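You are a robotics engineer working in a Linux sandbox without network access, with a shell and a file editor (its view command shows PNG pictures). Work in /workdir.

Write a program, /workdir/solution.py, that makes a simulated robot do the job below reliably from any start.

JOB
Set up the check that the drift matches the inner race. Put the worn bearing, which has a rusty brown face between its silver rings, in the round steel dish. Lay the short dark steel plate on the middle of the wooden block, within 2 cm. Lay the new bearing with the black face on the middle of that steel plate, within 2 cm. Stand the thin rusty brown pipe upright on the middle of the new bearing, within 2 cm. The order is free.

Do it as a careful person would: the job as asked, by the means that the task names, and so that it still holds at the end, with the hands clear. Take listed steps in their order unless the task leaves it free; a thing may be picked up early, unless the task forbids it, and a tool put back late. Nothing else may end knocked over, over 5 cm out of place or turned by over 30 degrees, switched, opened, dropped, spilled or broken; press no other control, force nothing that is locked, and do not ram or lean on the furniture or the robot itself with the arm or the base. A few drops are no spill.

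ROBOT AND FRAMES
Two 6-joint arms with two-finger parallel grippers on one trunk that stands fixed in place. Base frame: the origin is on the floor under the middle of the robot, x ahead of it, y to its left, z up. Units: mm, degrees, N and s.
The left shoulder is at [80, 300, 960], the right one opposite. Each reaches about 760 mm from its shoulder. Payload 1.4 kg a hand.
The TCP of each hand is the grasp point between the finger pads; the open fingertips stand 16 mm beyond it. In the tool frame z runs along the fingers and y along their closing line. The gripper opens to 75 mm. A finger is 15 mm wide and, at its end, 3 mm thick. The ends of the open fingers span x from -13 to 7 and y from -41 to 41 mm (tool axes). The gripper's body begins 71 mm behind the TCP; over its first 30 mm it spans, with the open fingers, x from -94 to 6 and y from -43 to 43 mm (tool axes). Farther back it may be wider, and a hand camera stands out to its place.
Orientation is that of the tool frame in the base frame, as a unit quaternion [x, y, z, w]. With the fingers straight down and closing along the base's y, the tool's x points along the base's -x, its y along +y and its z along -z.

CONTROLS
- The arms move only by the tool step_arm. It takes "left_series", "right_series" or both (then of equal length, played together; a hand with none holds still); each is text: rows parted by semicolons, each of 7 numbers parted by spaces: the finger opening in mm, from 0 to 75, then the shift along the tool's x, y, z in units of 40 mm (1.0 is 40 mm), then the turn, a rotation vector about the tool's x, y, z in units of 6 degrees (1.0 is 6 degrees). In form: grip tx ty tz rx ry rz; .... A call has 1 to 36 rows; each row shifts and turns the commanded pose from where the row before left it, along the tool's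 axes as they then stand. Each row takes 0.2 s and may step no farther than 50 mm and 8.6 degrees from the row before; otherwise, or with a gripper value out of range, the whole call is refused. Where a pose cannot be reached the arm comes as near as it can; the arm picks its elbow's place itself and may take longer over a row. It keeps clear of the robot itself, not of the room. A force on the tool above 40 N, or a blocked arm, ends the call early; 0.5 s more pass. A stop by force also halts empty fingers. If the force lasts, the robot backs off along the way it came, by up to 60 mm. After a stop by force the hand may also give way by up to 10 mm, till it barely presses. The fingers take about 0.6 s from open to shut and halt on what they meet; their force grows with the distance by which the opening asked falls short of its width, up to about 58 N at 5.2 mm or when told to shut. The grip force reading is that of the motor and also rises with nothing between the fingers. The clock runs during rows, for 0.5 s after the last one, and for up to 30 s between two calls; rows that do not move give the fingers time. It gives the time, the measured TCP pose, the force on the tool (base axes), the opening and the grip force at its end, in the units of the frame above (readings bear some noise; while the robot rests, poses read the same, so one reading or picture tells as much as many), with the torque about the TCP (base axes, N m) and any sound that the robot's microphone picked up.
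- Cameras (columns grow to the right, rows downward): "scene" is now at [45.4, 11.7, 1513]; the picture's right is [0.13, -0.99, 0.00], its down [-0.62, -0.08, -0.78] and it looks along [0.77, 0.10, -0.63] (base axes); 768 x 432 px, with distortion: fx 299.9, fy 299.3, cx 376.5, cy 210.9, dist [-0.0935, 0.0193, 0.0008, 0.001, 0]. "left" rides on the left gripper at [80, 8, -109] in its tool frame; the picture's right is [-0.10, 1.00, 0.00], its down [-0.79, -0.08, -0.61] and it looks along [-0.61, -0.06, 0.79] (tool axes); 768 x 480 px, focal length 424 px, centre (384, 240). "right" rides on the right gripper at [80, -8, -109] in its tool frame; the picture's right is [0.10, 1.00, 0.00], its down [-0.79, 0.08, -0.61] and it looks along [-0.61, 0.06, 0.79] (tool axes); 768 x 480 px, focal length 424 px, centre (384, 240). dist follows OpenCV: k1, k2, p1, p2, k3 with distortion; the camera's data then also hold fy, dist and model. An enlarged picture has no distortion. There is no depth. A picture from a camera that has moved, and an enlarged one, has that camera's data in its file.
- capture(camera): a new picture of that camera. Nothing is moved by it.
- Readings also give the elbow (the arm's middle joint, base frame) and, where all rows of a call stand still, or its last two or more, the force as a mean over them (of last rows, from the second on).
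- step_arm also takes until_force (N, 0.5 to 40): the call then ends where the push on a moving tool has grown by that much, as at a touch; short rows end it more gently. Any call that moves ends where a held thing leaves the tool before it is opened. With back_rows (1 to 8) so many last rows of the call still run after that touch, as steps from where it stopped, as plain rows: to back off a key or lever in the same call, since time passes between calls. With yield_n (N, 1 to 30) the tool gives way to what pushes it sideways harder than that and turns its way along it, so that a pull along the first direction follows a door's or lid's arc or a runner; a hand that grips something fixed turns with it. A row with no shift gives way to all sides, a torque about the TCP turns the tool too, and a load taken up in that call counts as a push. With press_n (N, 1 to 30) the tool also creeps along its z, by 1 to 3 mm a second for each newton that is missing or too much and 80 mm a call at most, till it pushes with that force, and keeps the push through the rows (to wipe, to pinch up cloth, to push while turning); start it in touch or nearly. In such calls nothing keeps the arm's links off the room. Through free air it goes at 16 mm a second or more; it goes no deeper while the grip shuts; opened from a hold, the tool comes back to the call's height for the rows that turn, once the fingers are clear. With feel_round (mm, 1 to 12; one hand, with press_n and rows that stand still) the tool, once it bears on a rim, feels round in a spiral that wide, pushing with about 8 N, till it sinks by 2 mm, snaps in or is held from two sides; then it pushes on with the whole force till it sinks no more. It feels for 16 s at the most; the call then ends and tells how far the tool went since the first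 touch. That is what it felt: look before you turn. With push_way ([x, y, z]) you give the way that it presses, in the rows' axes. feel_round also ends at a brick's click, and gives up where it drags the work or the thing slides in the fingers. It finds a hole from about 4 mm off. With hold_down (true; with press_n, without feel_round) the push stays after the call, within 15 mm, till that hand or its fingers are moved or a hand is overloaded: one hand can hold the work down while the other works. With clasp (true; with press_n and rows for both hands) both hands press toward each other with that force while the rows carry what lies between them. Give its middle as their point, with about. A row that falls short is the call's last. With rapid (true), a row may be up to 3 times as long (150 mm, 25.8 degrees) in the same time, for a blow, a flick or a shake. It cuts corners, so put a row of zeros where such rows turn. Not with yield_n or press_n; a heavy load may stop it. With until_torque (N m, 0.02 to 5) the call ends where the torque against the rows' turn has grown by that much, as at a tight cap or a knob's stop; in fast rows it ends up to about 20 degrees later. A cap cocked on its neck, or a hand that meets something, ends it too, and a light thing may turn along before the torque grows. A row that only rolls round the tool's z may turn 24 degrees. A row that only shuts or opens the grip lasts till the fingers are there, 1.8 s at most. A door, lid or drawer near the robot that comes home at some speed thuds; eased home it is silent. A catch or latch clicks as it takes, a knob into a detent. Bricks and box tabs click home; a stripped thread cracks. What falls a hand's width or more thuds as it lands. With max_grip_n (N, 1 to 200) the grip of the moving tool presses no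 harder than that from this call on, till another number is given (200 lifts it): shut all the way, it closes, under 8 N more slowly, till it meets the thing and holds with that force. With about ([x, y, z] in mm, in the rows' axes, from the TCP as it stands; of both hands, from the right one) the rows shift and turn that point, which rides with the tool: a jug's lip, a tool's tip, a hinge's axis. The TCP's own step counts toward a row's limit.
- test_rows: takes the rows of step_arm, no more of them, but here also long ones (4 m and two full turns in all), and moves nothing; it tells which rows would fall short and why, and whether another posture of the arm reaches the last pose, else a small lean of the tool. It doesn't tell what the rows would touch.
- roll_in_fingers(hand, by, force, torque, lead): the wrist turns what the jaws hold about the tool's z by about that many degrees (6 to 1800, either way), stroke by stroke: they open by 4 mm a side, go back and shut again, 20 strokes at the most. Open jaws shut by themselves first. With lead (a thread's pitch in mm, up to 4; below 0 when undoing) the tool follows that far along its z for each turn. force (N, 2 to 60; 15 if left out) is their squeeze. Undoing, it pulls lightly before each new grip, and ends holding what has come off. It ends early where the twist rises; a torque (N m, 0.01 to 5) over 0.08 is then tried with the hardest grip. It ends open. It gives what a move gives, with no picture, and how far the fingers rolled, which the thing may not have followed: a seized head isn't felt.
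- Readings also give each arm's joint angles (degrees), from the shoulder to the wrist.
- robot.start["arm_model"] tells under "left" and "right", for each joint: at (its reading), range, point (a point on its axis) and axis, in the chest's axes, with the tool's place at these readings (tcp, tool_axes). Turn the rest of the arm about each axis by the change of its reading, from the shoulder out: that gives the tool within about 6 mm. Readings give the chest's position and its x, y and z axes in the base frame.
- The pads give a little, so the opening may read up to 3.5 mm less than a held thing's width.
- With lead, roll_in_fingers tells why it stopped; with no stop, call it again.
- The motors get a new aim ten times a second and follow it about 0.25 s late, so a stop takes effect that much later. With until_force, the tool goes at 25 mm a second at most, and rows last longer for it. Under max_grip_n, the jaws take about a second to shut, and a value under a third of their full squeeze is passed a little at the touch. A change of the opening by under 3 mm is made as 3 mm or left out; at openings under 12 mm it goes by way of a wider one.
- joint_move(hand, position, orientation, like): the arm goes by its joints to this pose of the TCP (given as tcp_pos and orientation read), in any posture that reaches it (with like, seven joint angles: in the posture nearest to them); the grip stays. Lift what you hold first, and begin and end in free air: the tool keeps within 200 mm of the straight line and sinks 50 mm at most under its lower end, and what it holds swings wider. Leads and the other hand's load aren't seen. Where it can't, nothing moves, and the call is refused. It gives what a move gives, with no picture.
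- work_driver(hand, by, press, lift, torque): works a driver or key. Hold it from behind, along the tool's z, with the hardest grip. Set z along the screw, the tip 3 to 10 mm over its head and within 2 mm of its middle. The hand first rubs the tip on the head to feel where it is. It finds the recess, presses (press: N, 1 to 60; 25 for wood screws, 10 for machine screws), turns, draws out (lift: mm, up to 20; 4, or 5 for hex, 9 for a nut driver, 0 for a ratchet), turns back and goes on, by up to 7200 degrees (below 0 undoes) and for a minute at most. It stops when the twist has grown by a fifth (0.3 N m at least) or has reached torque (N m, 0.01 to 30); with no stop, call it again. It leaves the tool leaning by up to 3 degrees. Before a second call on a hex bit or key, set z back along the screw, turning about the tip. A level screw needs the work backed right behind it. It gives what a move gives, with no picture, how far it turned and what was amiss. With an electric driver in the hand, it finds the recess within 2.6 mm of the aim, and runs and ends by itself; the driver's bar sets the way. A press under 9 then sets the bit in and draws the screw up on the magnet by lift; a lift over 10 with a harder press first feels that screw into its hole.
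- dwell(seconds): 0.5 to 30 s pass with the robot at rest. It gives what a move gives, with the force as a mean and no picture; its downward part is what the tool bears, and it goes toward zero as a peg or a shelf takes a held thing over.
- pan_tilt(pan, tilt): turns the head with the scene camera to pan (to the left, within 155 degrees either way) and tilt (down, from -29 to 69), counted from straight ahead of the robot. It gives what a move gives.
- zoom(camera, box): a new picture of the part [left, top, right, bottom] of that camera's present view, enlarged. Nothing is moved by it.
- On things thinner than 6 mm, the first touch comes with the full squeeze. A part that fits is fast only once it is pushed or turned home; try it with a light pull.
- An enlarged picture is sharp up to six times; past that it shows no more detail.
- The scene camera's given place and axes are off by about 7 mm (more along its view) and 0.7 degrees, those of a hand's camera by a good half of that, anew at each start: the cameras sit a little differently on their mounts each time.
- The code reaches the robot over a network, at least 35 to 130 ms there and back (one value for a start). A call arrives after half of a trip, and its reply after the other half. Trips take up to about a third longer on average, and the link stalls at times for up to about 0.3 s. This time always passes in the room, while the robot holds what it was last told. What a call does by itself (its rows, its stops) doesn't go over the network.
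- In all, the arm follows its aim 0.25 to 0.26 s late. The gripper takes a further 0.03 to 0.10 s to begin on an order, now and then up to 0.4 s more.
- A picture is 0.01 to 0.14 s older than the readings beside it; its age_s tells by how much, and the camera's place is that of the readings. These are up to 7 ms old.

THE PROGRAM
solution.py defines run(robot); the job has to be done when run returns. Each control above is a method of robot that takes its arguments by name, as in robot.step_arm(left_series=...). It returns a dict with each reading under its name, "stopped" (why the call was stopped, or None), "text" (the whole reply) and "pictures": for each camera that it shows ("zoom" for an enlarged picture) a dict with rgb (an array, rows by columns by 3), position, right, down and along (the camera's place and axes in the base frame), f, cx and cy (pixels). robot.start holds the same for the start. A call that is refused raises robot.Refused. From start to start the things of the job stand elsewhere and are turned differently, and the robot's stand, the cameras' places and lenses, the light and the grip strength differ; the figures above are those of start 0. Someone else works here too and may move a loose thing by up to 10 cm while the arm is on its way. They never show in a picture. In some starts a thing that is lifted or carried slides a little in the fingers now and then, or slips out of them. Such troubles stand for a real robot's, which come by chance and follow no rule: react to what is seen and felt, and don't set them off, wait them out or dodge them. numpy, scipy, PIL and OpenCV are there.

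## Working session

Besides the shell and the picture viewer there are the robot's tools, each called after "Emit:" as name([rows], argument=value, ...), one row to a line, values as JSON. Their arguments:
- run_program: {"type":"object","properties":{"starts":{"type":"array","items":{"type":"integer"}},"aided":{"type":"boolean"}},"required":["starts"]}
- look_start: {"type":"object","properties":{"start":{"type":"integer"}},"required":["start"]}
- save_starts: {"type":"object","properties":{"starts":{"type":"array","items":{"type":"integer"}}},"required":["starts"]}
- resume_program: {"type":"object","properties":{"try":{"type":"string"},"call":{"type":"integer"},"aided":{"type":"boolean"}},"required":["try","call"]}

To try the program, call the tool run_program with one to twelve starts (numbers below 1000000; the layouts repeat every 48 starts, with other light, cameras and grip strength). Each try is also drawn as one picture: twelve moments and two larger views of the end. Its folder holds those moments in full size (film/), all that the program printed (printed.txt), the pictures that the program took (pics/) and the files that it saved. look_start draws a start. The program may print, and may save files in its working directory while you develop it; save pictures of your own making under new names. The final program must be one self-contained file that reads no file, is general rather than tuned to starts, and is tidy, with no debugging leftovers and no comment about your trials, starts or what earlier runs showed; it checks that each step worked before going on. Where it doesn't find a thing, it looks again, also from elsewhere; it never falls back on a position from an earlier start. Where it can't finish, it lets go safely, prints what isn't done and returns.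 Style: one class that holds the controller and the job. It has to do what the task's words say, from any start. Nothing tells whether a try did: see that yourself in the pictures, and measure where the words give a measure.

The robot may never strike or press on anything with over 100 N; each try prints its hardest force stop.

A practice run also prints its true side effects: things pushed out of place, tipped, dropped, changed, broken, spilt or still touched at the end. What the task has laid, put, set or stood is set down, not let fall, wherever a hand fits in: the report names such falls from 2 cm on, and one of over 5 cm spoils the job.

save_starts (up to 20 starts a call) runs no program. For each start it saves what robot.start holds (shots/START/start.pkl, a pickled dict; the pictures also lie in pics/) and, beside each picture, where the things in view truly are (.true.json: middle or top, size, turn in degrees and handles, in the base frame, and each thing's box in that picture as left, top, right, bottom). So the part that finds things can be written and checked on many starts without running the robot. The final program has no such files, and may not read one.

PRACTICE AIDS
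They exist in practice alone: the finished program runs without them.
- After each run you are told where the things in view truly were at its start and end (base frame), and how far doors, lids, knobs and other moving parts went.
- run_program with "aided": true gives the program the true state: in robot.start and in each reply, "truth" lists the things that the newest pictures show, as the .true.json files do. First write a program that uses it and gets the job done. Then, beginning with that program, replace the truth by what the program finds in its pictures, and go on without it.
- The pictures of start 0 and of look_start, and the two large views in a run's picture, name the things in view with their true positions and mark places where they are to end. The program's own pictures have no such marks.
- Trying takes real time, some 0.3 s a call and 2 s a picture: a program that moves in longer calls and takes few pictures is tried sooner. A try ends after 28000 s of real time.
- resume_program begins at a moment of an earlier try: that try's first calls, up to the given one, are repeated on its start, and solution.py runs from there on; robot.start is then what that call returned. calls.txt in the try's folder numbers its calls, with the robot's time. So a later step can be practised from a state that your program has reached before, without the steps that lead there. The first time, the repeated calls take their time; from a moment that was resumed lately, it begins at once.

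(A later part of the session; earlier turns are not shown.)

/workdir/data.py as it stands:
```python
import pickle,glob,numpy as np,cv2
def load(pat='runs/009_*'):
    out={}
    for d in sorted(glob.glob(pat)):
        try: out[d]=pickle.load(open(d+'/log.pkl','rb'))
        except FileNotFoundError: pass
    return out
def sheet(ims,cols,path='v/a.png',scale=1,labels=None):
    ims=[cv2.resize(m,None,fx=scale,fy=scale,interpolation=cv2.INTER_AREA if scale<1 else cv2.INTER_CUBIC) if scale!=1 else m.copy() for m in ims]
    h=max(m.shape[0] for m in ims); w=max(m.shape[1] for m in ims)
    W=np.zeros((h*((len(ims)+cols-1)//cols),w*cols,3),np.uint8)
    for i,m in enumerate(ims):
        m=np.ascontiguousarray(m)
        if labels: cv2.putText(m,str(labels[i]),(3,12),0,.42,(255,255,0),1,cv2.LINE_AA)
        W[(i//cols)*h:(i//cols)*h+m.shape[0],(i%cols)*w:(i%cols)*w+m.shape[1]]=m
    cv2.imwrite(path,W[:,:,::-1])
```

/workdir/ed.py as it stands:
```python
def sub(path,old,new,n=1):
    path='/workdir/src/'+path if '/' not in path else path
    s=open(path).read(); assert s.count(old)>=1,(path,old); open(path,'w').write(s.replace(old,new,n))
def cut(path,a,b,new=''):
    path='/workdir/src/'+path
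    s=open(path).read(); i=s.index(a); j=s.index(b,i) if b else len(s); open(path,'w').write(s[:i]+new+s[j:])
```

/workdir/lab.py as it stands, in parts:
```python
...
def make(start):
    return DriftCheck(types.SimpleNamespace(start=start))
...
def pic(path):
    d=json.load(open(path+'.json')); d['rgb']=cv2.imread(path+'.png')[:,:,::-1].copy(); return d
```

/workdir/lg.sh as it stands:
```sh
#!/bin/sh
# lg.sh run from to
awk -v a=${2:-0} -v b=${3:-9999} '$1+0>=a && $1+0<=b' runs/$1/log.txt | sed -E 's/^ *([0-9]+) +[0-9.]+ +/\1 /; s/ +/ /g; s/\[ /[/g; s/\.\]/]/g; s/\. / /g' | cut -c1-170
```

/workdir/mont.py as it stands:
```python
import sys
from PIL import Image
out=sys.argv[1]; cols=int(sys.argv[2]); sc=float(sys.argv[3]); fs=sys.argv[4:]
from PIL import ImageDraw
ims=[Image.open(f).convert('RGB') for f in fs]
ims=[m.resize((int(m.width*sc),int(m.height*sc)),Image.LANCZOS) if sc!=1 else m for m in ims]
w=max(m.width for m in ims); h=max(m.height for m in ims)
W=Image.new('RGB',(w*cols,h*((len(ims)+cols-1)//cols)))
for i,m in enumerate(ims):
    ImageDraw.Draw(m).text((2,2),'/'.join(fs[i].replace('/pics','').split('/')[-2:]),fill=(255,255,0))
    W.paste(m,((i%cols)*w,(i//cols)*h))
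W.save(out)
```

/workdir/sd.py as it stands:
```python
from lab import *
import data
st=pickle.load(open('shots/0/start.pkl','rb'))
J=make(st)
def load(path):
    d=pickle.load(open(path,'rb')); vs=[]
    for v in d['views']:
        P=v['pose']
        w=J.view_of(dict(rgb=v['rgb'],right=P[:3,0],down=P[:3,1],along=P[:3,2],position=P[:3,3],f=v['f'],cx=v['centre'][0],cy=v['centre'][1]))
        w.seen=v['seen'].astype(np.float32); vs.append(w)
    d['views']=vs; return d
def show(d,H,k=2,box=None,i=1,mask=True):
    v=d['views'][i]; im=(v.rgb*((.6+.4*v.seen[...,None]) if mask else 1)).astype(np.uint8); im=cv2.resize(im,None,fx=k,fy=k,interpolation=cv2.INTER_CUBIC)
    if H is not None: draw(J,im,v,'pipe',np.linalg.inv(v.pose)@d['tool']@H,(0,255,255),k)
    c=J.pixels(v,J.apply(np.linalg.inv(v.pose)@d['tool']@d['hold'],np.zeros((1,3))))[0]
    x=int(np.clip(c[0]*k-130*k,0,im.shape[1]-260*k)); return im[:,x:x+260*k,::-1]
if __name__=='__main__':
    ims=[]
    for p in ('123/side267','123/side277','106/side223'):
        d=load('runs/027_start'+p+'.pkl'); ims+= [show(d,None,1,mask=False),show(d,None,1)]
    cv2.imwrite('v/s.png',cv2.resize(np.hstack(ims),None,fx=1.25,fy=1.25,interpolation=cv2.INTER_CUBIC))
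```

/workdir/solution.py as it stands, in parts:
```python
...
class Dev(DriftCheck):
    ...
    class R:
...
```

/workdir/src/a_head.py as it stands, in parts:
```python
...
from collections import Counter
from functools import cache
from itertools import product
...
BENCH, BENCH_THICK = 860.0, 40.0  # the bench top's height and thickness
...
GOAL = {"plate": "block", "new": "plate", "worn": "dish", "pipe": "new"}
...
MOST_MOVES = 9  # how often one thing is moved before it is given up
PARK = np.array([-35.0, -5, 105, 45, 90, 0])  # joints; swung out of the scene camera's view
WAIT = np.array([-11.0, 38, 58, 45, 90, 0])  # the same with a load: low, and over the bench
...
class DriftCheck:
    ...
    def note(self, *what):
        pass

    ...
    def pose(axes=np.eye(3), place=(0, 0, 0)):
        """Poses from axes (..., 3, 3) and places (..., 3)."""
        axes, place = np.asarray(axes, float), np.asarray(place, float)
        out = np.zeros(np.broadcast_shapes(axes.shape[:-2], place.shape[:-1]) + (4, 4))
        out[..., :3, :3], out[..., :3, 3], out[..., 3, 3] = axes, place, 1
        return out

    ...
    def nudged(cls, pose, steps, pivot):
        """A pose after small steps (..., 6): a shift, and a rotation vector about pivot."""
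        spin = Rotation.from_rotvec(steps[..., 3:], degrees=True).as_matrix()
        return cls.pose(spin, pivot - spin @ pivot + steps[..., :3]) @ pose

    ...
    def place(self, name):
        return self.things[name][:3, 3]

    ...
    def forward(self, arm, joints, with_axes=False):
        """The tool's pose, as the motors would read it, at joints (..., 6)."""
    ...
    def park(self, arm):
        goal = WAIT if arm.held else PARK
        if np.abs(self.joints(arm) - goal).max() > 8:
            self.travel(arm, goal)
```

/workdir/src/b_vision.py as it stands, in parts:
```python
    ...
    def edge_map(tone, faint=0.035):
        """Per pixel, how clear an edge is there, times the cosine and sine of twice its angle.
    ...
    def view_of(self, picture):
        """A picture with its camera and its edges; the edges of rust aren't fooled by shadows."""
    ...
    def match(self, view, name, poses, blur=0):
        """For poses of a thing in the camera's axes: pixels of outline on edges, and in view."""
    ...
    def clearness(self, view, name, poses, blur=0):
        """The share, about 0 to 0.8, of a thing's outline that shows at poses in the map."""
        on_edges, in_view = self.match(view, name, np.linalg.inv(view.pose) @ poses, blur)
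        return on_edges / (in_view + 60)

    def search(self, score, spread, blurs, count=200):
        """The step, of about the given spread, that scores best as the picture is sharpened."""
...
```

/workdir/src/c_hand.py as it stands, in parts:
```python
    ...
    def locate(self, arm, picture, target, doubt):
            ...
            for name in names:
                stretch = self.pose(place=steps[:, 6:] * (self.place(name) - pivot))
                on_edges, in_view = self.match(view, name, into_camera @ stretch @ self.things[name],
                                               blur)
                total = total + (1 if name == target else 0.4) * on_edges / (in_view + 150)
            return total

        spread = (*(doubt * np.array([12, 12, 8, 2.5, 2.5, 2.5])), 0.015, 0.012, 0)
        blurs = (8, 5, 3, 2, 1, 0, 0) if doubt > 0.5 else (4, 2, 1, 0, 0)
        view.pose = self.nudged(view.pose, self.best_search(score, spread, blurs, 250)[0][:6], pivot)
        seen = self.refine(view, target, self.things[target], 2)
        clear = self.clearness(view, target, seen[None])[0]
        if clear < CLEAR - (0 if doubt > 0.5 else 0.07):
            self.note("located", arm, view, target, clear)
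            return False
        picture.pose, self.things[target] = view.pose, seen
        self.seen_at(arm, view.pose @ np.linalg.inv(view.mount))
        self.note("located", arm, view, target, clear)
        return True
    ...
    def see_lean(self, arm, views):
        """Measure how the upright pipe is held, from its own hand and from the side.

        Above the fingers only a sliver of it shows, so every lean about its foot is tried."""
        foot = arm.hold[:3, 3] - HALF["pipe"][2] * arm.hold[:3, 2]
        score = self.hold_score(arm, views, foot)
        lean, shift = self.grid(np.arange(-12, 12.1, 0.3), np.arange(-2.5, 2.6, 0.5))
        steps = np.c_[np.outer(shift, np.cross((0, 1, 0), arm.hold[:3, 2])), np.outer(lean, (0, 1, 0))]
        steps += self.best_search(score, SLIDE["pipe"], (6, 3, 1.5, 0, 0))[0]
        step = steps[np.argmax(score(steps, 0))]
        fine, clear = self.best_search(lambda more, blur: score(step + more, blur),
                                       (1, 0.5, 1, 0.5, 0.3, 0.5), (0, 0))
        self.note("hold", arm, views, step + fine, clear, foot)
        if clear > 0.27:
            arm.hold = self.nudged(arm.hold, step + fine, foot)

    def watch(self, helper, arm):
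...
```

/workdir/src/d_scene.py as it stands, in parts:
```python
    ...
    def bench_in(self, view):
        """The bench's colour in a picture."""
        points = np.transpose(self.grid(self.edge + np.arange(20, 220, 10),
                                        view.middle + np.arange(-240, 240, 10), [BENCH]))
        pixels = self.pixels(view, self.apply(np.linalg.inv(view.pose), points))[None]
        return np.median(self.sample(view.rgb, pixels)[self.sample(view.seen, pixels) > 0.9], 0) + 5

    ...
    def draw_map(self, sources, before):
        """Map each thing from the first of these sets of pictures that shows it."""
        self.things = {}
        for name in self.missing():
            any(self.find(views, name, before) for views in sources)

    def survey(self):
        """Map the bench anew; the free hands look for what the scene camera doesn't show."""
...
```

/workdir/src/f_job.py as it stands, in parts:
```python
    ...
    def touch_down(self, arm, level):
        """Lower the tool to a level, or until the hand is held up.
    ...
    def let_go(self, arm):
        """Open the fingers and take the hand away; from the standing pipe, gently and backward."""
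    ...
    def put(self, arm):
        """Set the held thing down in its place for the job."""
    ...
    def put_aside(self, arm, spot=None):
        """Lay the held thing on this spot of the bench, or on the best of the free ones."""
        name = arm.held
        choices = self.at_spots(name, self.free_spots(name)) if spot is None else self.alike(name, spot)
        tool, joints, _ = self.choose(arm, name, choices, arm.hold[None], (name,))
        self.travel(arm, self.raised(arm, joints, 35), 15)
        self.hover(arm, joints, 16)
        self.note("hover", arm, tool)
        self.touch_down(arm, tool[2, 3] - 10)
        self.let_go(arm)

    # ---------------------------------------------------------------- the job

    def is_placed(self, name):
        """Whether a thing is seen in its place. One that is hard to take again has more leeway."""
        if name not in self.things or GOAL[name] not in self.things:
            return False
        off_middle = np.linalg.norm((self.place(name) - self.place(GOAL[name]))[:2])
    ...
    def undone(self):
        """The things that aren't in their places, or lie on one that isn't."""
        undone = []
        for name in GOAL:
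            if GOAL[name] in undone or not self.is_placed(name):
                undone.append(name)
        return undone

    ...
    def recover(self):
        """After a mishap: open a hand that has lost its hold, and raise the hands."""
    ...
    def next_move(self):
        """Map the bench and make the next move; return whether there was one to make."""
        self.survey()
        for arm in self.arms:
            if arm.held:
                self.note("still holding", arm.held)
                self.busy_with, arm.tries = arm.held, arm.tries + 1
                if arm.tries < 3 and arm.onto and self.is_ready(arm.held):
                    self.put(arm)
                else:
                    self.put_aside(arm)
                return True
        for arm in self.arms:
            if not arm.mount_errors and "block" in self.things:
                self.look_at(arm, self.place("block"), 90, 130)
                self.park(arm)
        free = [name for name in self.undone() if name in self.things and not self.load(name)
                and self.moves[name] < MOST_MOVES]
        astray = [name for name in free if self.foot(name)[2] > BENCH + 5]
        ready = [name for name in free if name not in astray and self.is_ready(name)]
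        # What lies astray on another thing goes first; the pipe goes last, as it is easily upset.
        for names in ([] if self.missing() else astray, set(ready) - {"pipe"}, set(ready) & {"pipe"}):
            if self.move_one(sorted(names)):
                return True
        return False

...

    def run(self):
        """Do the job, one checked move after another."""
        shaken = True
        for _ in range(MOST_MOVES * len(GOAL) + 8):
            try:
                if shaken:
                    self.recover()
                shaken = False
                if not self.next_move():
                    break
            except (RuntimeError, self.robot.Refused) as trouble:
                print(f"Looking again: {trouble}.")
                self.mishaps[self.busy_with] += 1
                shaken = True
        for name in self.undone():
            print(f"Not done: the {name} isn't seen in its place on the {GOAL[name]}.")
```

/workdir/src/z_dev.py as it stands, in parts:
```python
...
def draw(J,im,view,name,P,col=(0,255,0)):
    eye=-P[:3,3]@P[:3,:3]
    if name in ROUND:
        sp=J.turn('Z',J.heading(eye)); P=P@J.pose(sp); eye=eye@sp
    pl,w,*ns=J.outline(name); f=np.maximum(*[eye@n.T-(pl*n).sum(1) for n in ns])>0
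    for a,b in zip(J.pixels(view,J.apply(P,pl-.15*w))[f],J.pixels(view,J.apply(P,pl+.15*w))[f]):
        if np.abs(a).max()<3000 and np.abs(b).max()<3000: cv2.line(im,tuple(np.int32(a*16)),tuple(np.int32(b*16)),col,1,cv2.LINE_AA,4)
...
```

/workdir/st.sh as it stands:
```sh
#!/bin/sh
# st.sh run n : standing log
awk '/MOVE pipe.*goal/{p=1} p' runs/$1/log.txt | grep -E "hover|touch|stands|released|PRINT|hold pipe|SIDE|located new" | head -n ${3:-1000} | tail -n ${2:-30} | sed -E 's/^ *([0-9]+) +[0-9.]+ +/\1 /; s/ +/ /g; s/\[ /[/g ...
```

```bash
cd /workdir && ./st.sh 028_start124 22; cat > sd6.py <<'EOF'
from sd import *
import sys
ims=[]
for p in sys.argv[1:]:
    d=load('runs/'+p+'.pkl'); own,side=d['views']; side.rust=3*J.edge_map(side.tone,.4)
    arm=J.arms[0]; arm.held='pipe'; arm.hold=d['hold']; J.true_pose=lambda a: d['tool']; J.see_lean(arm,[own,side])
    ims+=[show(d,arm.hold,2,mask=False),show(d,arm.hold,2,i=0,mask=False)]
cv2.imwrite('v/s.png',np.hstack(ims))
EOF
python3 sd6.py 028_start124/side173 028_start124/side183
```

```text
147 touch asked 13 gone 0.7 above 9.5 thing [529.4 -227.5 882.7] z [4.9 30 ] Fz 10.5
148 touch asked 8 gone 1.2 above 8.4 thing [529.6 -227.6 881.6] z [4.4 31 ] Fz 12.2
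153 hold pipe 0.65 step [0 0.5 2.3 0.2 -1.9 -0.4] at [-25.2 0.5 -6.6] TRUE [533 -248 905] y-23 t83.0
155 hold pipe 0.61 step [0.6 0.2 1 0.3 -2.9 -0.2] at [-24.6 0.6 -5.6] TRUE [535 -209 1007] y25 t10.0
162 located new 0.72 tw [-1.4 -0.6 -0.1] sh [-10.3 -8.5 1.1] q [11 31 81 13 83 -5]
162 hold pipe 0.76 step [-0.4 -0 0.5 -0 0.4 0 ] at [-25 0.6 -5.1] TRUE [626 -173 1009] y25 t0.0
167 located new 0.71 tw [-1.1 -0.7 0.4] sh [-9 -8.3 0.8] q [10 30 82 13 83 -5]
167 hold pipe 0.69 step [-1 -0.2 2.2 -0 1.5 0.2] at [-26 0.5 -2.9] TRUE [623 -177 1008] y25 t1.0
169 hover err [-0.6 0.7 13.6] [0.2 -0.7 0.1] F [2.6, -0.3, -1.9] q [10 29 84 11 83 -6]
170 touch asked 17 gone 2.6 above 10.9 thing [621.5 -182.6 1000.6] z [-1 -0.1] Fz -0.6
171 touch asked 14 gone 12.1 above -1.1 thing [622.5 -183.1 988.3] z [0.3 0.1] Fz -0.8
173 located new 0.56 tw [-0.9 -1.2 0.1] sh [-11.5 -9 2.8] q [10 31 84 10 82 -6]
173 hold pipe 0.65 step [1.3 0 -1.9 0.1 -2.5 -0 ] at [-24.6 0.5 -4.8] TRUE [621 -176 990] y26 t1.0
173 stands foot [-1.9 0.8 0.1] tilt [-2.5 0.2] mid [-4.8 1 ] q [10 31 84 10 82 -6] TRUE mid [-3.7 1.4] t 1
179 located new 0.70 tw [-0.6 -1 -0.3] sh [-9.9 -8.5 1 ] q [10 31 79 15 83 -6]
179 hold pipe 0.73 step [-0.3 0 0 0.1 0.5 0 ] at [-24.9 0.5 -4.8] TRUE [625 -177 1009] y26 t2.0
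180 hover err [0.6 0.1 15.3] [-0.1 -1.5 -0.1] F [-2.2, 0.1, -1.3] q [10 31 79 15 83 -5]
181 touch asked 18 gone 15.3 above -0.0 thing [623.6 -182.9 989.4] z [0.1 0.3] Fz -2.7
183 located new 0.53 tw [-1.5 -1.2 -0.2] sh [-11.2 -9.4 2.4] q [10 33 79 16 82 -5]
183 hold pipe 0.68 step [0.6 -0 -0.8 0 -0.9 0 ] at [-24.3 0.5 -5.5] TRUE [626 -176 990] y26 t4.0
183 stands foot [-0.6 0.3 0.7] tilt [-0.7 -0.5] mid [-1.4 -0.3] q [10 33 79 16 82 -5] TRUE mid [0.9 -0.4] t 4
185 released thing [620.5 -183.4 989.9] z [-0.3 -0.6 57.3] F [0.0, -0.1, 0.7]Traceback (most recent call last):
  File "/workdir/sd6.py", line 5, in <module>
    d=load('runs/'+p+'.pkl'); own,side=d['views']; side.rust=3*J.edge_map(side.tone,.4)
  File "/workdir/sd.py", line 6, in load
    d=pickle.load(open(path,'rb')); vs=[]
                  ~~~~^^^^^^^^^^^
FileNotFoundError: [Errno 2] No such file or directory: 'runs/028_start124/side173.pkl'
```

View /workdir/v/s.png

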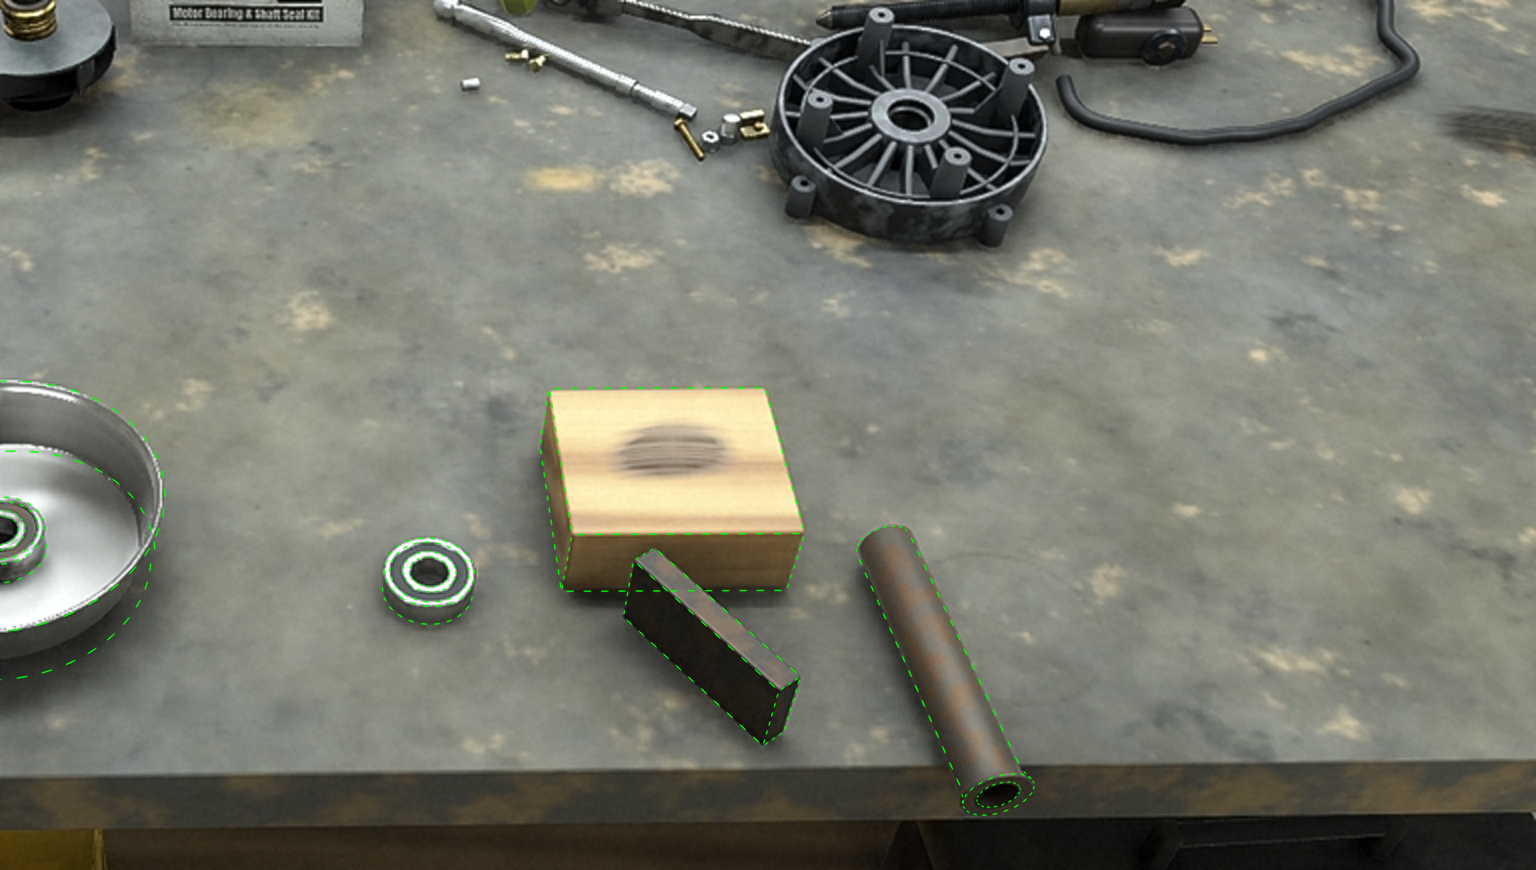

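```bash
cd /workdir && ./lg.sh 028_start124 153 163; ls runs/028_start124/d1[56]*; python3 mont.py v/s.png 2 1 $(ls runs/028_start124/d16[01]*loc*.jpg)
```

```text
153 hold pipe 0.65 step [0 0.5 2.3 0.2 -1.9 -0.4] at [-25.2 0.5 -6.6] gap 23.5 TRUE [533 -248 905] y-23 t83.0
155 located block 0.62 tw [-0.8 -0.4 -0.3] sh [-11 -11.7 3.7] q [9 14 98 22 82 -6]
155 hold pipe 0.61 step [0.6 0.2 1 0.3 -2.9 -0.2] at [-24.6 0.6 -5.6] gap 23.5 TRUE [535 -209 1007] y25 t10.0
161 located block 0.33 tw [-1.4 -3.9 -1.8] sh [-12.8 -15.8 8.4] q [26 43 41 72 74 -32]
162 located new 0.72 tw [-1.4 -0.6 -0.1] sh [-10.3 -8.5 1.1] q [11 31 81 13 83 -5]
162 hold pipe 0.76 step [-0.4 -0 0.5 -0 0.4 0 ] at [-25 0.6 -5.1] gap 23.5 TRUE [626 -173 1009] y25 t0.0
runs/028_start124/d153_hold0_pipe.jpg
runs/028_start124/d155_hold0_pipe.jpg
runs/028_start124/d155_loc_block.jpg
runs/028_start124/d161_loc_block.jpg
runs/028_start124/d162_hold0_pipe.jpg
runs/028_start124/d162_loc_new.jpg
runs/028_start124/d167_hold0_pipe.jpg
runs/028_start124/d167_loc_new.jpg
```

View /workdir/v/s.png

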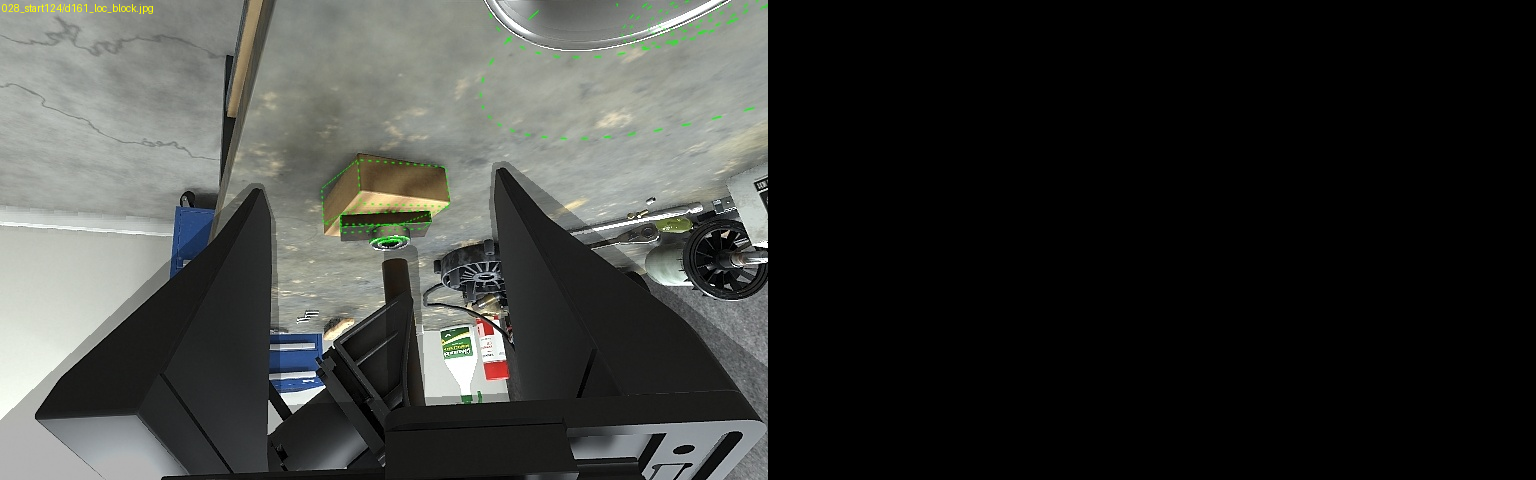

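```bash
cd /workdir && ls runs/028_start124/pics | grep left.png | tail -3; cat > t6.py <<'EOF'
from lab import *
import sys
st=pickle.load(open('shots/28/start.pkl','rb')); J=make(st)
d='runs/028_start124/pics/'
zs=sorted(glob.glob(d+'*zoom.png')); L=sorted(glob.glob(d+'*left.png'))[-1][:-4]
n=int(L.split('/')[-1][:3]); zs=[z[:-4] for z in zs if int(z.split('/')[-1][:3])<n][-4:-2]; print(L,zs)
views=[]
for z,y in zip(zs,(-200,240)):
    v=J.view_of(pic(z)); v.middle=y; v.sharper=False; views.append(v)
J.edge=475.; J.bench_colour=np.mean([J.bench_in(v) for v in views],0)
for v in views: v.bench=J.bench_colour
J.draw_map([views],{}); J.things.pop('pipe'); print({n:J.place(n) for n in J.things})
view=J.view_of(pic(L)); pivot=J.place('block'); names=['block','plate','new']
def score(steps, blur):
    into_camera, total = np.linalg.inv(J.nudged(view.pose, steps[:, :6], pivot)), 0
    for name in names:
        stretch = J.pose(place=steps[:, 6:] * (J.place(name) - pivot))
        on_edges, in_view = J.match(view, name, into_camera @ stretch @ J.things[name], blur)
        total = total + (1 if name == 'block' else 0.4) * on_edges / (in_view + 150)
    return total
for blurs in ((8, 5, 3, 2, 1, 0, 0),(5,3,2,1,0,0),(8,5,3,2,1.5,1,0,0)):
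  for doubt in (1.3,.8):
    spread = (*(doubt * np.array([12, 12, 8, 2.5, 2.5, 2.5])), 0.015, 0.012, 0)
    t=time.time(); S=np.array([J.search(score,spread,blurs,250) for _ in range(12)]); c=score(S,0)
    print(blurs,doubt,(np.sort(c)*100).round().astype(int),S[np.argmax(c)][:6],'%.2f s'%((time.time()-t)/12))
EOF
python3 t6.py
```

```text
102_left.png
114_left.png
280_left.png
runs/028_start124/pics/280_left ['runs/028_start124/pics/247_zoom', 'runs/028_start124/pics/248_zoom']
{'block': array([ 617.4, -183.5,  879. ]), 'dish': array([589.7, 115.7, 881. ]), 'plate': array([ 618.2, -184.4,  904. ]), 'new': array([ 622.1, -183.5,  916. ]), 'worn': array([585. , 114.7, 880. ])}
(8, 5, 3, 2, 1, 0, 0) 1.3 [85 86 86 86 86 86 86 86 86 86 86 86] [ 11.1 -16.5  17.   -1.   -2.9   1.3] 0.11 s
(8, 5, 3, 2, 1, 0, 0) 0.8 [85 85 85 85 85 85 85 85 85 85 85 85] [ 10.8 -15.9  17.2  -0.8  -2.7   1.3] 0.11 s
(5, 3, 2, 1, 0, 0) 1.3 [86 86 86 86 86 86 86 86 86 86 86 86] [ 11.  -16.3  17.1  -1.   -2.9   1.3] 0.09 s
(5, 3, 2, 1, 0, 0) 0.8 [85 85 85 85 85 85 85 85 85 85 85 85] [ 10.8 -15.8  16.6  -0.2  -2.4   1.3] 0.09 s
(8, 5, 3, 2, 1.5, 1, 0, 0) 1.3 [85 85 85 85 85 85 85 85 85 85 86 86] [ 10.9 -16.2  17.2  -1.   -3.    1.4] 0.12 s
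(8, 5, 3, 2, 1.5, 1, 0, 0) 0.8 [85 85 85 85 85 85 85 85 85 85 85 85] [ 10.8 -15.8  16.6  -0.1  -2.5   1.3] 0.12 s
```

```bash
cd /workdir && cat >> t6.py <<'EOF'
P=J.nudged(view.pose,S[np.argmax(c)][:6],pivot); view.pose=P
print([ '%.2f'%J.clearness(view,n,J.things[n][None])[0] for n in names])
im=cv2.resize(view.rgb.astype(np.uint8),None,fx=4,fy=4,interpolation=cv2.INTER_CUBIC)
for n in names: draw(J,im,view,n,np.linalg.inv(P)@J.things[n],k=4)
old=cv2.resize(cv2.imread('runs/028_start124/d161_loc_block.jpg'),None,fx=4,fy=4,interpolation=cv2.INTER_CUBIC)
cv2.imwrite('v/s.png',np.hstack([im[560:1100,1200:1900,::-1],old[560:1100,1200:1900]]))
EOF
python3 t6.py | tail -1
```

```text
['0.53', '0.67', '0.53']
```

View /workdir/v/s.png

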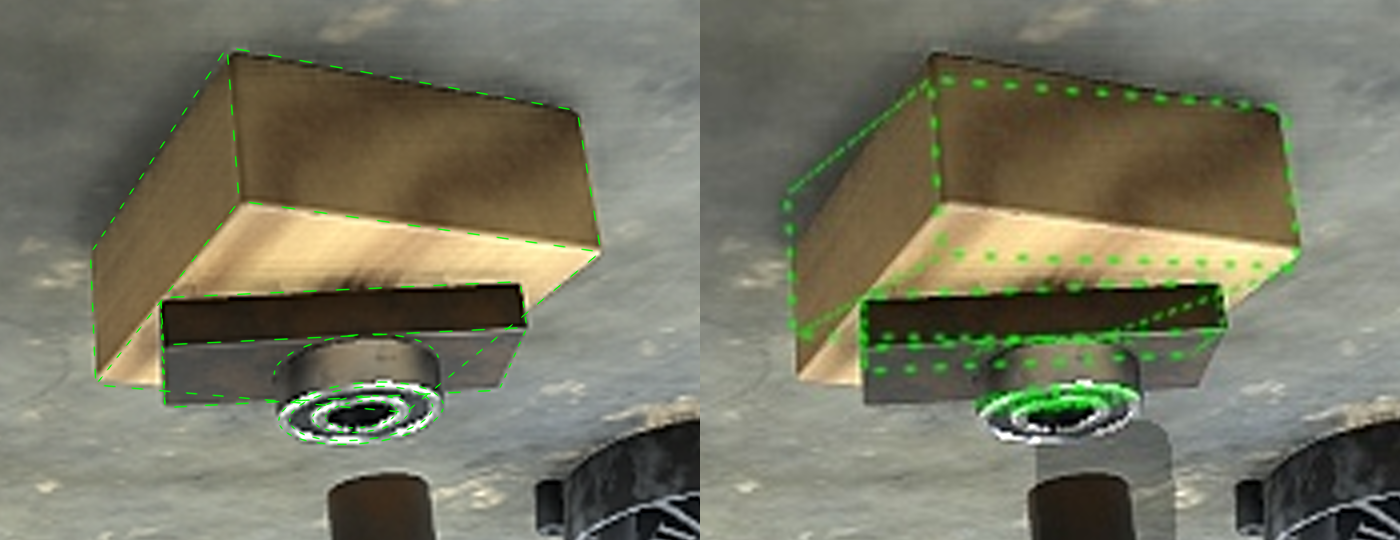

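```bash
cd /workdir && sed -i '/^for blurs in/,$d' t6.py && cat >> t6.py <<'EOF'
def search(score, spread, blurs, count=200, start=0, sc=1):
    self=J; spread = np.asarray(spread, float)
    middle, scatter = start+np.zeros(len(spread)), sc*np.eye(len(spread))
    for blur in np.repeat(blurs, 3):
        tries = self.random.multivariate_normal(middle, scatter, count).clip(-3.5, 3.5)
        tries[0] = middle
        merit = score(tries * spread, blur) - 0.004 * (tries ** 2 * (spread > 0)).sum(1)
        best = tries[np.argsort(-merit)[:count // 10]]
        scatter = 0.2 * scatter + 0.8 * (best - middle).T @ (best - middle) / len(best)
        middle = best[:len(best) // 2].mean(0)
    return middle * spread
spread = (*(1.3 * np.array([12, 12, 8, 2.5, 2.5, 2.5])), 0.015, 0.012, 0)
P0=J.nudged(view.pose,np.array([11,-16.4,17,-1,-2.9,1.3]),pivot); tcp=P0[:3,3]+100*P0[:3,2]
rng=np.random.default_rng(1); R=[]
for k in range(30):
    view.pose=J.nudged(P0,rng.normal(size=6)*[12,12,14,3,3,3],tcp); row=[]
    for f in (lambda: search(score,spread,(8,5,3,2,1,0,0),250), lambda: search(score,spread,(8,5,3,2,1,0,0),250,rng.normal(size=9)),lambda: search(score,spread,(5,3,2,1,0,0),250,1.2*rng.normal(size=9),.4),lambda: search(score,spread,(14,8,5,3,2,1,0,0),250)):
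        S=np.array([f() for _ in range(6)]); row.append((score(S,0)>.8).sum())
    R.append(row)
print(np.array(R).T)
EOF
python3 t6.py | tail -4
```

```text
[[0 6 6 6 6 6 5 0 6 6 6 6 0 6 6 0 6 4 6 5 6 0 6 5 6 0 5 0 0 6]
 [0 6 5 6 5 6 4 0 5 6 5 6 0 5 6 0 6 4 3 5 5 0 5 6 6 1 0 0 0 6]
 [5 5 6 6 5 5 5 2 5 6 4 6 0 6 6 3 6 4 6 4 6 0 6 5 4 3 4 2 1 6]
 [0 0 0 0 6 0 0 0 0 0 0 0 0 0 0 0 1 0 0 0 0 0 0 0 6 0 0 0 0 0]]
```

```bash
cd /workdir && sed -i '/^rng=np.random.default_rng(1)/,$d' t6.py && cat >> t6.py <<'EOF'
rng=np.random.default_rng(1); R=[]
for k in range(30):
    view.pose=J.nudged(P0,rng.normal(size=6)*[12,12,14,3,3,3],tcp); row=[]
    for f in (lambda: search(score,spread,(5,3,2,1,0,0),250), lambda: search(score,spread,(3,2,1,0,0),250),lambda: search(score,spread,(3,2,1,0,0),250,1.2*rng.normal(size=9),.4),lambda: search(score,spread,(3,2,1,0,0),250,rng.normal(size=9)),lambda: search(score,spread,(2,2,1,0,0),250,rng.normal(size=9))):
        S=np.array([f() for _ in range(6)]); row.append((score(S,0)>.8).sum())
    R.append(row)
print(np.array(R).T)
EOF
python3 t6.py | tail -5
```

```text
[[6 6 6 6 6 6 6 0 6 6 6 6 6 6 6 6 3 6 6 1 0 6 6 6 6 6 6 0 6 6]
 [6 6 6 6 6 6 6 0 6 6 6 6 6 6 6 6 4 6 6 2 0 6 6 6 6 6 6 0 6 5]
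 [5 6 2 5 6 6 4 0 4 6 6 3 4 3 4 3 3 6 3 2 1 3 5 4 2 5 4 0 6 2]
 [6 6 4 5 6 6 6 0 5 5 6 6 6 6 6 5 3 6 6 1 1 6 6 6 6 6 6 0 6 6]
 [6 6 2 5 6 6 6 0 3 6 6 6 6 5 6 6 5 5 5 2 0 6 6 6 6 6 6 0 6 5]]
```

```bash
cd /workdir && cat > /tmp/e3.py <<'EOF'
import sys; sys.path.insert(0,'/workdir')
from ed import *
cut('b_vision.py','    def search(',None,'''    def search(self, score, spread, blurs, count=200, start=0):
        """The step, of about the given spread, that scores best as the picture is sharpened."""
        spread = np.asarray(spread, float)
        middle, scatter = start + np.zeros(len(spread)), np.eye(len(spread))
        for blur in np.repeat(blurs, 3):
            tries = self.random.multivariate_normal(middle, scatter, count).clip(-3.5, 3.5)
            tries[0] = middle
            merit = score(tries * spread, blur) - 0.004 * (tries ** 2 * (spread > 0)).sum(1)
            best = tries[np.argsort(-merit)[:count // 10]]
            scatter = 0.2 * scatter + 0.8 * (best - middle).T @ (best - middle) / len(best)
            middle = best[:len(best) // 2].mean(0)
        return middle * spread

    def best_search(self, score, spread, blurs, rounds=1):
        """The best step of several searches, and its score. Later rounds begin at random."""
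        steps = np.array([self.search(score, spread, blurs[skip:], 250,
                                      (number > 0) * self.random.normal(size=len(spread)))
                          for number in range(rounds) for skip in (0, 0, 1, 2)])
        scores = score(steps, 0)
        return steps[np.argmax(scores)], scores.max()
''')
sub('c_hand.py','''        blurs = (8, 5, 3, 2, 1, 0, 0) if doubt > 0.5 else (4, 2, 1, 0, 0)
        view.pose = self.nudged(view.pose, self.best_search(score, spread, blurs, 250)[0][:6], pivot)
''','''        blurs, rounds = ((8, 5, 3, 2, 1, 0, 0), 3) if doubt > 0.5 else ((4, 2, 1, 0, 0), 1)
        view.pose = self.nudged(view.pose, self.best_search(score, spread, blurs, rounds)[0][:6], pivot)
''')
sub('c_hand.py','''        fine, clear = self.best_search(lambda more, blur: score(step + more, blur),
                                       (1, 0.5, 1, 0.5, 0.3, 0.5), (0, 0))
        self.note("hold", arm, views, step + fine, clear, foot)
        if clear > 0.27:
            arm.hold = self.nudged(arm.hold, step + fine, foot)
''','''        step += self.search(lambda more, blur: score(step + more, blur),
                            (1, 0.5, 1, 0.5, 0.3, 0.5), (0, 0))
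        self.note("hold", arm, views, step, score(step[None], 0)[0], foot)
        if score(step[None], 0)[0] > 0.27:
            arm.hold = self.nudged(arm.hold, step, foot)
''')
EOF
python3 /tmp/e3.py; grep -h "Looking again" runs/02[067]_*/printed.txt | sed -E 's/(left|right) //' | sort | uniq -c | sort -rn; grep -c "no way" runs/02[067]_*/printed.txt | grep -v ":0"; python3 -c "
from lab import *
J=make(pickle.load(open('shots/0/start.pkl','rb')))
for a in J.arms: print(J.forward(a,WAIT)[:3,3],J.forward(a,PARK)[:3,3])"; grep -h "survey edge" runs/02[067]_*/log.txt | awk '{print $5}' | sort -n | uniq | sed -n '1p;$p'
```

```text
     10 Looking again: the pipe wouldn't stand true.
      8 Looking again: the hand has no way to go on with the pipe.
      4 Looking again: the worn isn't seen where it was.
      4 Looking again: the arm was stopped: stopped in row 6 (right hand): the held thing left the tool; the commanded pose is now the measured one.
      2 Looking again: the new isn't seen where it was.
      2 Looking again: the arm was stopped: stopped in row 11 (right hand): the held thing left the tool; the commanded pose is now the measured one.
      1 Looking again: the pipe isn't seen where it was.
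      1 Looking again: the arm was stopped: stopped in row 7 (left hand): the held thing left the tool; the commanded pose is now the measured one.
      1 Looking again: the arm was stopped: stopped in row 4 (left hand): the held thing left the tool; the commanded pose is now the measured one.
      1 Looking again: the arm was stopped: stopped in row 3 (right hand): the held thing left the tool; the commanded pose is now the measured one.
      1 Looking again: the arm was stopped: stopped in row 10 (right hand): the held thing left the tool; the commanded pose is now the measured one.
      1 Looking again: the arm was stopped: stopped in row 10 (left hand): the held thing left the tool; the commanded pose is now the measured one.
      1 Looking again: the arm was stopped: stopped in row 1 (right hand): the force on the tool passed its limit at 40 N (the readings are from after the stop); the commanded pose is now the measured one.
      1 Looking again: the arm was stopped: stopped in row 1 (left hand): the held thing left the tool; the commanded pose is now the measured one.
runs/020_start102/printed.txt:3
runs/026_start115/printed.txt:5
[599.3 404.5 987.6] [ 347.   500.7 1017.4]
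[ 599.3 -405.2  987.7] [ 347.  -501.4 1017.4]
370.0
547.0
```

```bash
cd /workdir && grep -l "40 N" runs/02[067]_*/printed.txt; for r in 020_start102 026_start115; do ./lg.sh $r | grep -E -B2 "no way" | cut -c1-140 | head -12; ./lg.sh $r | grep -E "MOVE pipe" | head -8; done
```

```text
runs/026_start113/printed.txt
195 hold pipe 0.56 step [0.8 0 1.9 0.1 0.7 -0.1] at [-28.7 0.6 1.7] gap 23.7 
195 located new 0.66 tw [1 -4.1 2.2] sh [-1.7 -4.2 -3.8] q [32 64 34 10 91 -1]
195 PRINT Looking again: the right hand has no way to go on with the pipe.
--
240 hold pipe 0.50 step [-0.1 0 -1.2 -0 -0.6 -0.2] at [-29.3 0.4 -2.5] gap 23.7 
240 located new 0.62 tw [1 -4.2 0.9] sh [-8 -7.6 -3.9] q [32 64 35 9 90 0]
240 PRINT Looking again: the right hand has no way to go on with the pipe.
--
275 hold pipe 0.51 step [-1.2 0 5.1 -0.6 -0.1 0.4] at [-31.2 0.6 1.2] gap 23.7 
275 located block 0.57 tw [1.9 3.9 -0.3] sh [5 -6.7 -9.7] q [32 56 27 49 89 -1]
276 PRINT Looking again: the right hand has no way to go on with the pipe.
120 MOVE pipe right 58 ('via', array([607., -250]), np.float64(-110.0))
151 MOVE pipe right 32 goal
214 MOVE pipe right 28 goal
258 MOVE pipe right 28 goal
293 MOVE pipe right 32 goal
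433 MOVE pipe right 35 ('via', array([518., -350]), np.float64(90.0))
435 located pipe 0.58 tw [-3.4 -0.4 1.4] sh [-18.7 20.4 -10 ] q [-14 54 37 68 73 -85]
435 PRINT Looking again: the right hand has no way to go on with the pipe.
--
441 MOVE pipe right 36 ('via', array([518., -300]), np.float64(90.0))
443 located pipe 0.50 tw [-3 -1.1 2.4] sh [-19.2 24.4 -12.9] q [-19 58 30 71 57 -88]
443 PRINT Looking again: the right hand has no way to go on with the pipe.
--
449 MOVE pipe right 34 ('via', array([543., -300]), np.float64(90.0))
451 located pipe 0.57 tw [-3.5 -0.5 1.2] sh [-19.8 21.2 -12.1] q [-14 55 34 69 74 -84]
451 PRINT Looking again: the right hand has no way to go on with the pipe.
--
112 MOVE pipe right 21 ('via', array([518., -200]), np.float64(-90.0))
141 MOVE pipe right 7 goal
385 MOVE pipe right 7 goal
408 MOVE pipe right 17 ('DRAG', array([-95.3, 55 , 0 ]))
433 MOVE pipe right 35 ('via', array([518., -350]), np.float64(90.0))
441 MOVE pipe right 36 ('via', array([518., -300]), np.float64(90.0))
449 MOVE pipe right 34 ('via', array([543., -300]), np.float64(90.0))
457 MOVE pipe right 43 ('via', array([518., -300]), np.float64(90.0))
```

```bash
cd /workdir && ./lg.sh 026_start113 | grep -B8 -A6 "40 N" | cut -c1-150; ./lg.sh 026_start115 425 470 | cut -c1-150 | head -16
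```

```text
143 touch asked 9 gone 0.7 above 5.1 thing [502.5 -230.5 877.8] z [28.5 2.5] Fz 4.1
144 touch asked 8 gone 1.2 above 3.9 thing [502.3 -230.5 876.6] z [28.1 2.5] Fz 6.2
145 touch asked 6 gone -0.2 above 4.1 thing [502.9 -230.4 876.8] z [28.1 2.5] Fz 8.5
145 closing err [-0 -0.3 -1.9] [-0.1 0.5 -0 ] F [-5.3, -0.3, 8.5] q [10 28 96 24 94 6]
149 hold pipe 0.46 step [-0.9 -0.1 0.9 -0.1 -1.2 0 ] at [-2.9 -0.1 8.6] gap 23.6 TRUE [520 -226 899] y-68 t93.0
153 hover err [8 -7.6 16.6] [2.4 -0.7 -1.1] F [-3.9, 0.3, -2.7] q [6 45 62 67 58 -80]
154 touch asked 30 gone 10.7 above 15.9 thing [518 -207.4 879.2] z [-1.1 -57.3] Fz 3.1
155 touch asked 12 gone 3.9 above 12.0 thing [517.7 -206.5 875.3] z [-1.1 -57.3] Fz 4.8
156 PRINT Looking again: the right arm was stopped: stopped in row 1 (right hand): the force on the tool passed its limit at 40 N (the readings are fr
162 survey edge 465.0 block 0.67 [603 -4 879] dish 0.54 [586 274 881] plate 0.74 [607 -4 904] new 0.69 [607 -4 916] worn 0.55 [586 270 880] pipe 0.55 
162 MOVE pipe right 7 goal
164 located pipe 0.61 tw [1.8 1.1 -1.4] sh [-16.3 -7.8 5.6] q [7 47 55 71 64 100]
167 located pipe 0.60 tw [1.8 1 -1.3] sh [-18.1 -3 1.8] q [2 45 69 59 61 94]
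171 touch asked 9 gone 0.8 above 5.5 thing [516.6 -174.1 878.7] z [-0.3 29 ] Fz 2.5
172 touch asked 8 gone 1.0 above 4.4 thing [515.8 -172.8 877.6] z [-0.8 29.8] Fz 3.9
425 closing err [-60.7 46.5 -10.1] [-2.7 -12.3 -3.1] F [7.1, -4.7, 5.7] q [0 26 107 -4 102 6]
433 survey edge 473.0 block 0.66 [611 -69 879] dish 0.53 [588 287 881] plate 0.73 [611 -71 904] new 0.66 [612 -69 916] worn 0.57 [596 289 880] pipe 0.
433 MOVE pipe right 35 ('via', array([518., -350]), np.float64(90.0))
435 located pipe 0.58 tw [-3.4 -0.4 1.4] sh [-18.7 20.4 -10 ] q [-14 54 37 68 73 -85]
435 PRINT Looking again: the right hand has no way to go on with the pipe.
441 survey edge 473.0 block 0.66 [611 -68 879] dish 0.56 [587 288 881] plate 0.73 [611 -71 904] new 0.64 [612 -69 916] worn 0.58 [596 289 880] pipe 0.
441 MOVE pipe right 36 ('via', array([518., -300]), np.float64(90.0))
443 located pipe 0.50 tw [-3 -1.1 2.4] sh [-19.2 24.4 -12.9] q [-19 58 30 71 57 -88]
443 PRINT Looking again: the right hand has no way to go on with the pipe.
449 survey edge 473.0 block 0.66 [611 -68 879] dish 0.56 [587 288 881] plate 0.74 [611 -71 904] new 0.64 [612 -69 916] worn 0.59 [596 289 880] pipe 0.
449 MOVE pipe right 34 ('via', array([543., -300]), np.float64(90.0))
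451 located pipe 0.57 tw [-3.5 -0.5 1.2] sh [-19.8 21.2 -12.1] q [-14 55 34 69 74 -84]
451 PRINT Looking again: the right hand has no way to go on with the pipe.
457 survey edge 473.0 block 0.66 [611 -69 879] dish 0.56 [588 288 881] plate 0.74 [611 -71 904] new 0.64 [612 -69 916] worn 0.59 [596 289 880] pipe 0.
457 MOVE pipe right 43 ('via', array([518., -300]), np.float64(90.0))
459 located pipe 0.57 tw [-1.9 2.9 1.3] sh [-13.3 42.2 -11.6] q [-19 57 32 70 57 -89]
```

```bash
cd /workdir && cat > /tmp/e4.py <<'EOF'
import sys; sys.path.insert(0,'/workdir')
from ed import *
sub('f_job.py','''        self.touch_down(arm, tool[2, 3] - 10)
        self.let_go(arm)
''','''        self.touch_down(arm, tool[2, 3] - 10)
        self.let_go(arm)

    def set_down(self, arm):
        """Lower the held thing where the hand waits, until it rests, and let go of it."""
        self.park(arm)
        self.touch_down(arm, BENCH)
        self.let_go(arm)
''')
sub('f_job.py','''                    self.put(arm)
                else:
                    self.put_aside(arm)
                return True
''','''                    self.put(arm)
                elif arm.tries < 5:
                    self.put_aside(arm)
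                else:
                    self.set_down(arm)
                return True
''')
cut('f_job.py','    def run(self):',None,'''    def attempt(self, step):
        """Return what a step returns. Where it goes wrong, tell so, recover and return True."""
        try:
            return step()
        except (RuntimeError, self.robot.Refused) as trouble:
            print(f"Looking again: {trouble}.")
            self.mishaps[self.busy_with] += 1
        with suppress(RuntimeError, self.robot.Refused):
            self.recover()
        return True

    def wind_up(self):
        """Empty the hands, take them out of the way and look at the result."""
        for arm in self.arms:
            if arm.held:
                self.set_down(arm)
        self.survey()

    def run(self):
        """Do the job, one checked move after another."""
        self.attempt(self.recover)
        if all(self.attempt(self.next_move) for _ in range(MOST_MOVES * len(GOAL))):
            all(self.attempt(self.wind_up) for _ in range(3))
        for name in self.undone():
            print(f"Not done: the {name} isn't seen in its place on the {GOAL[name]}.")
''')
sub('a_head.py','from functools import cache','from contextlib import suppress\nfrom functools import cache')
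EOF
python3 /tmp/e4.py; sh mk.sh
```

```text
(no output)
```

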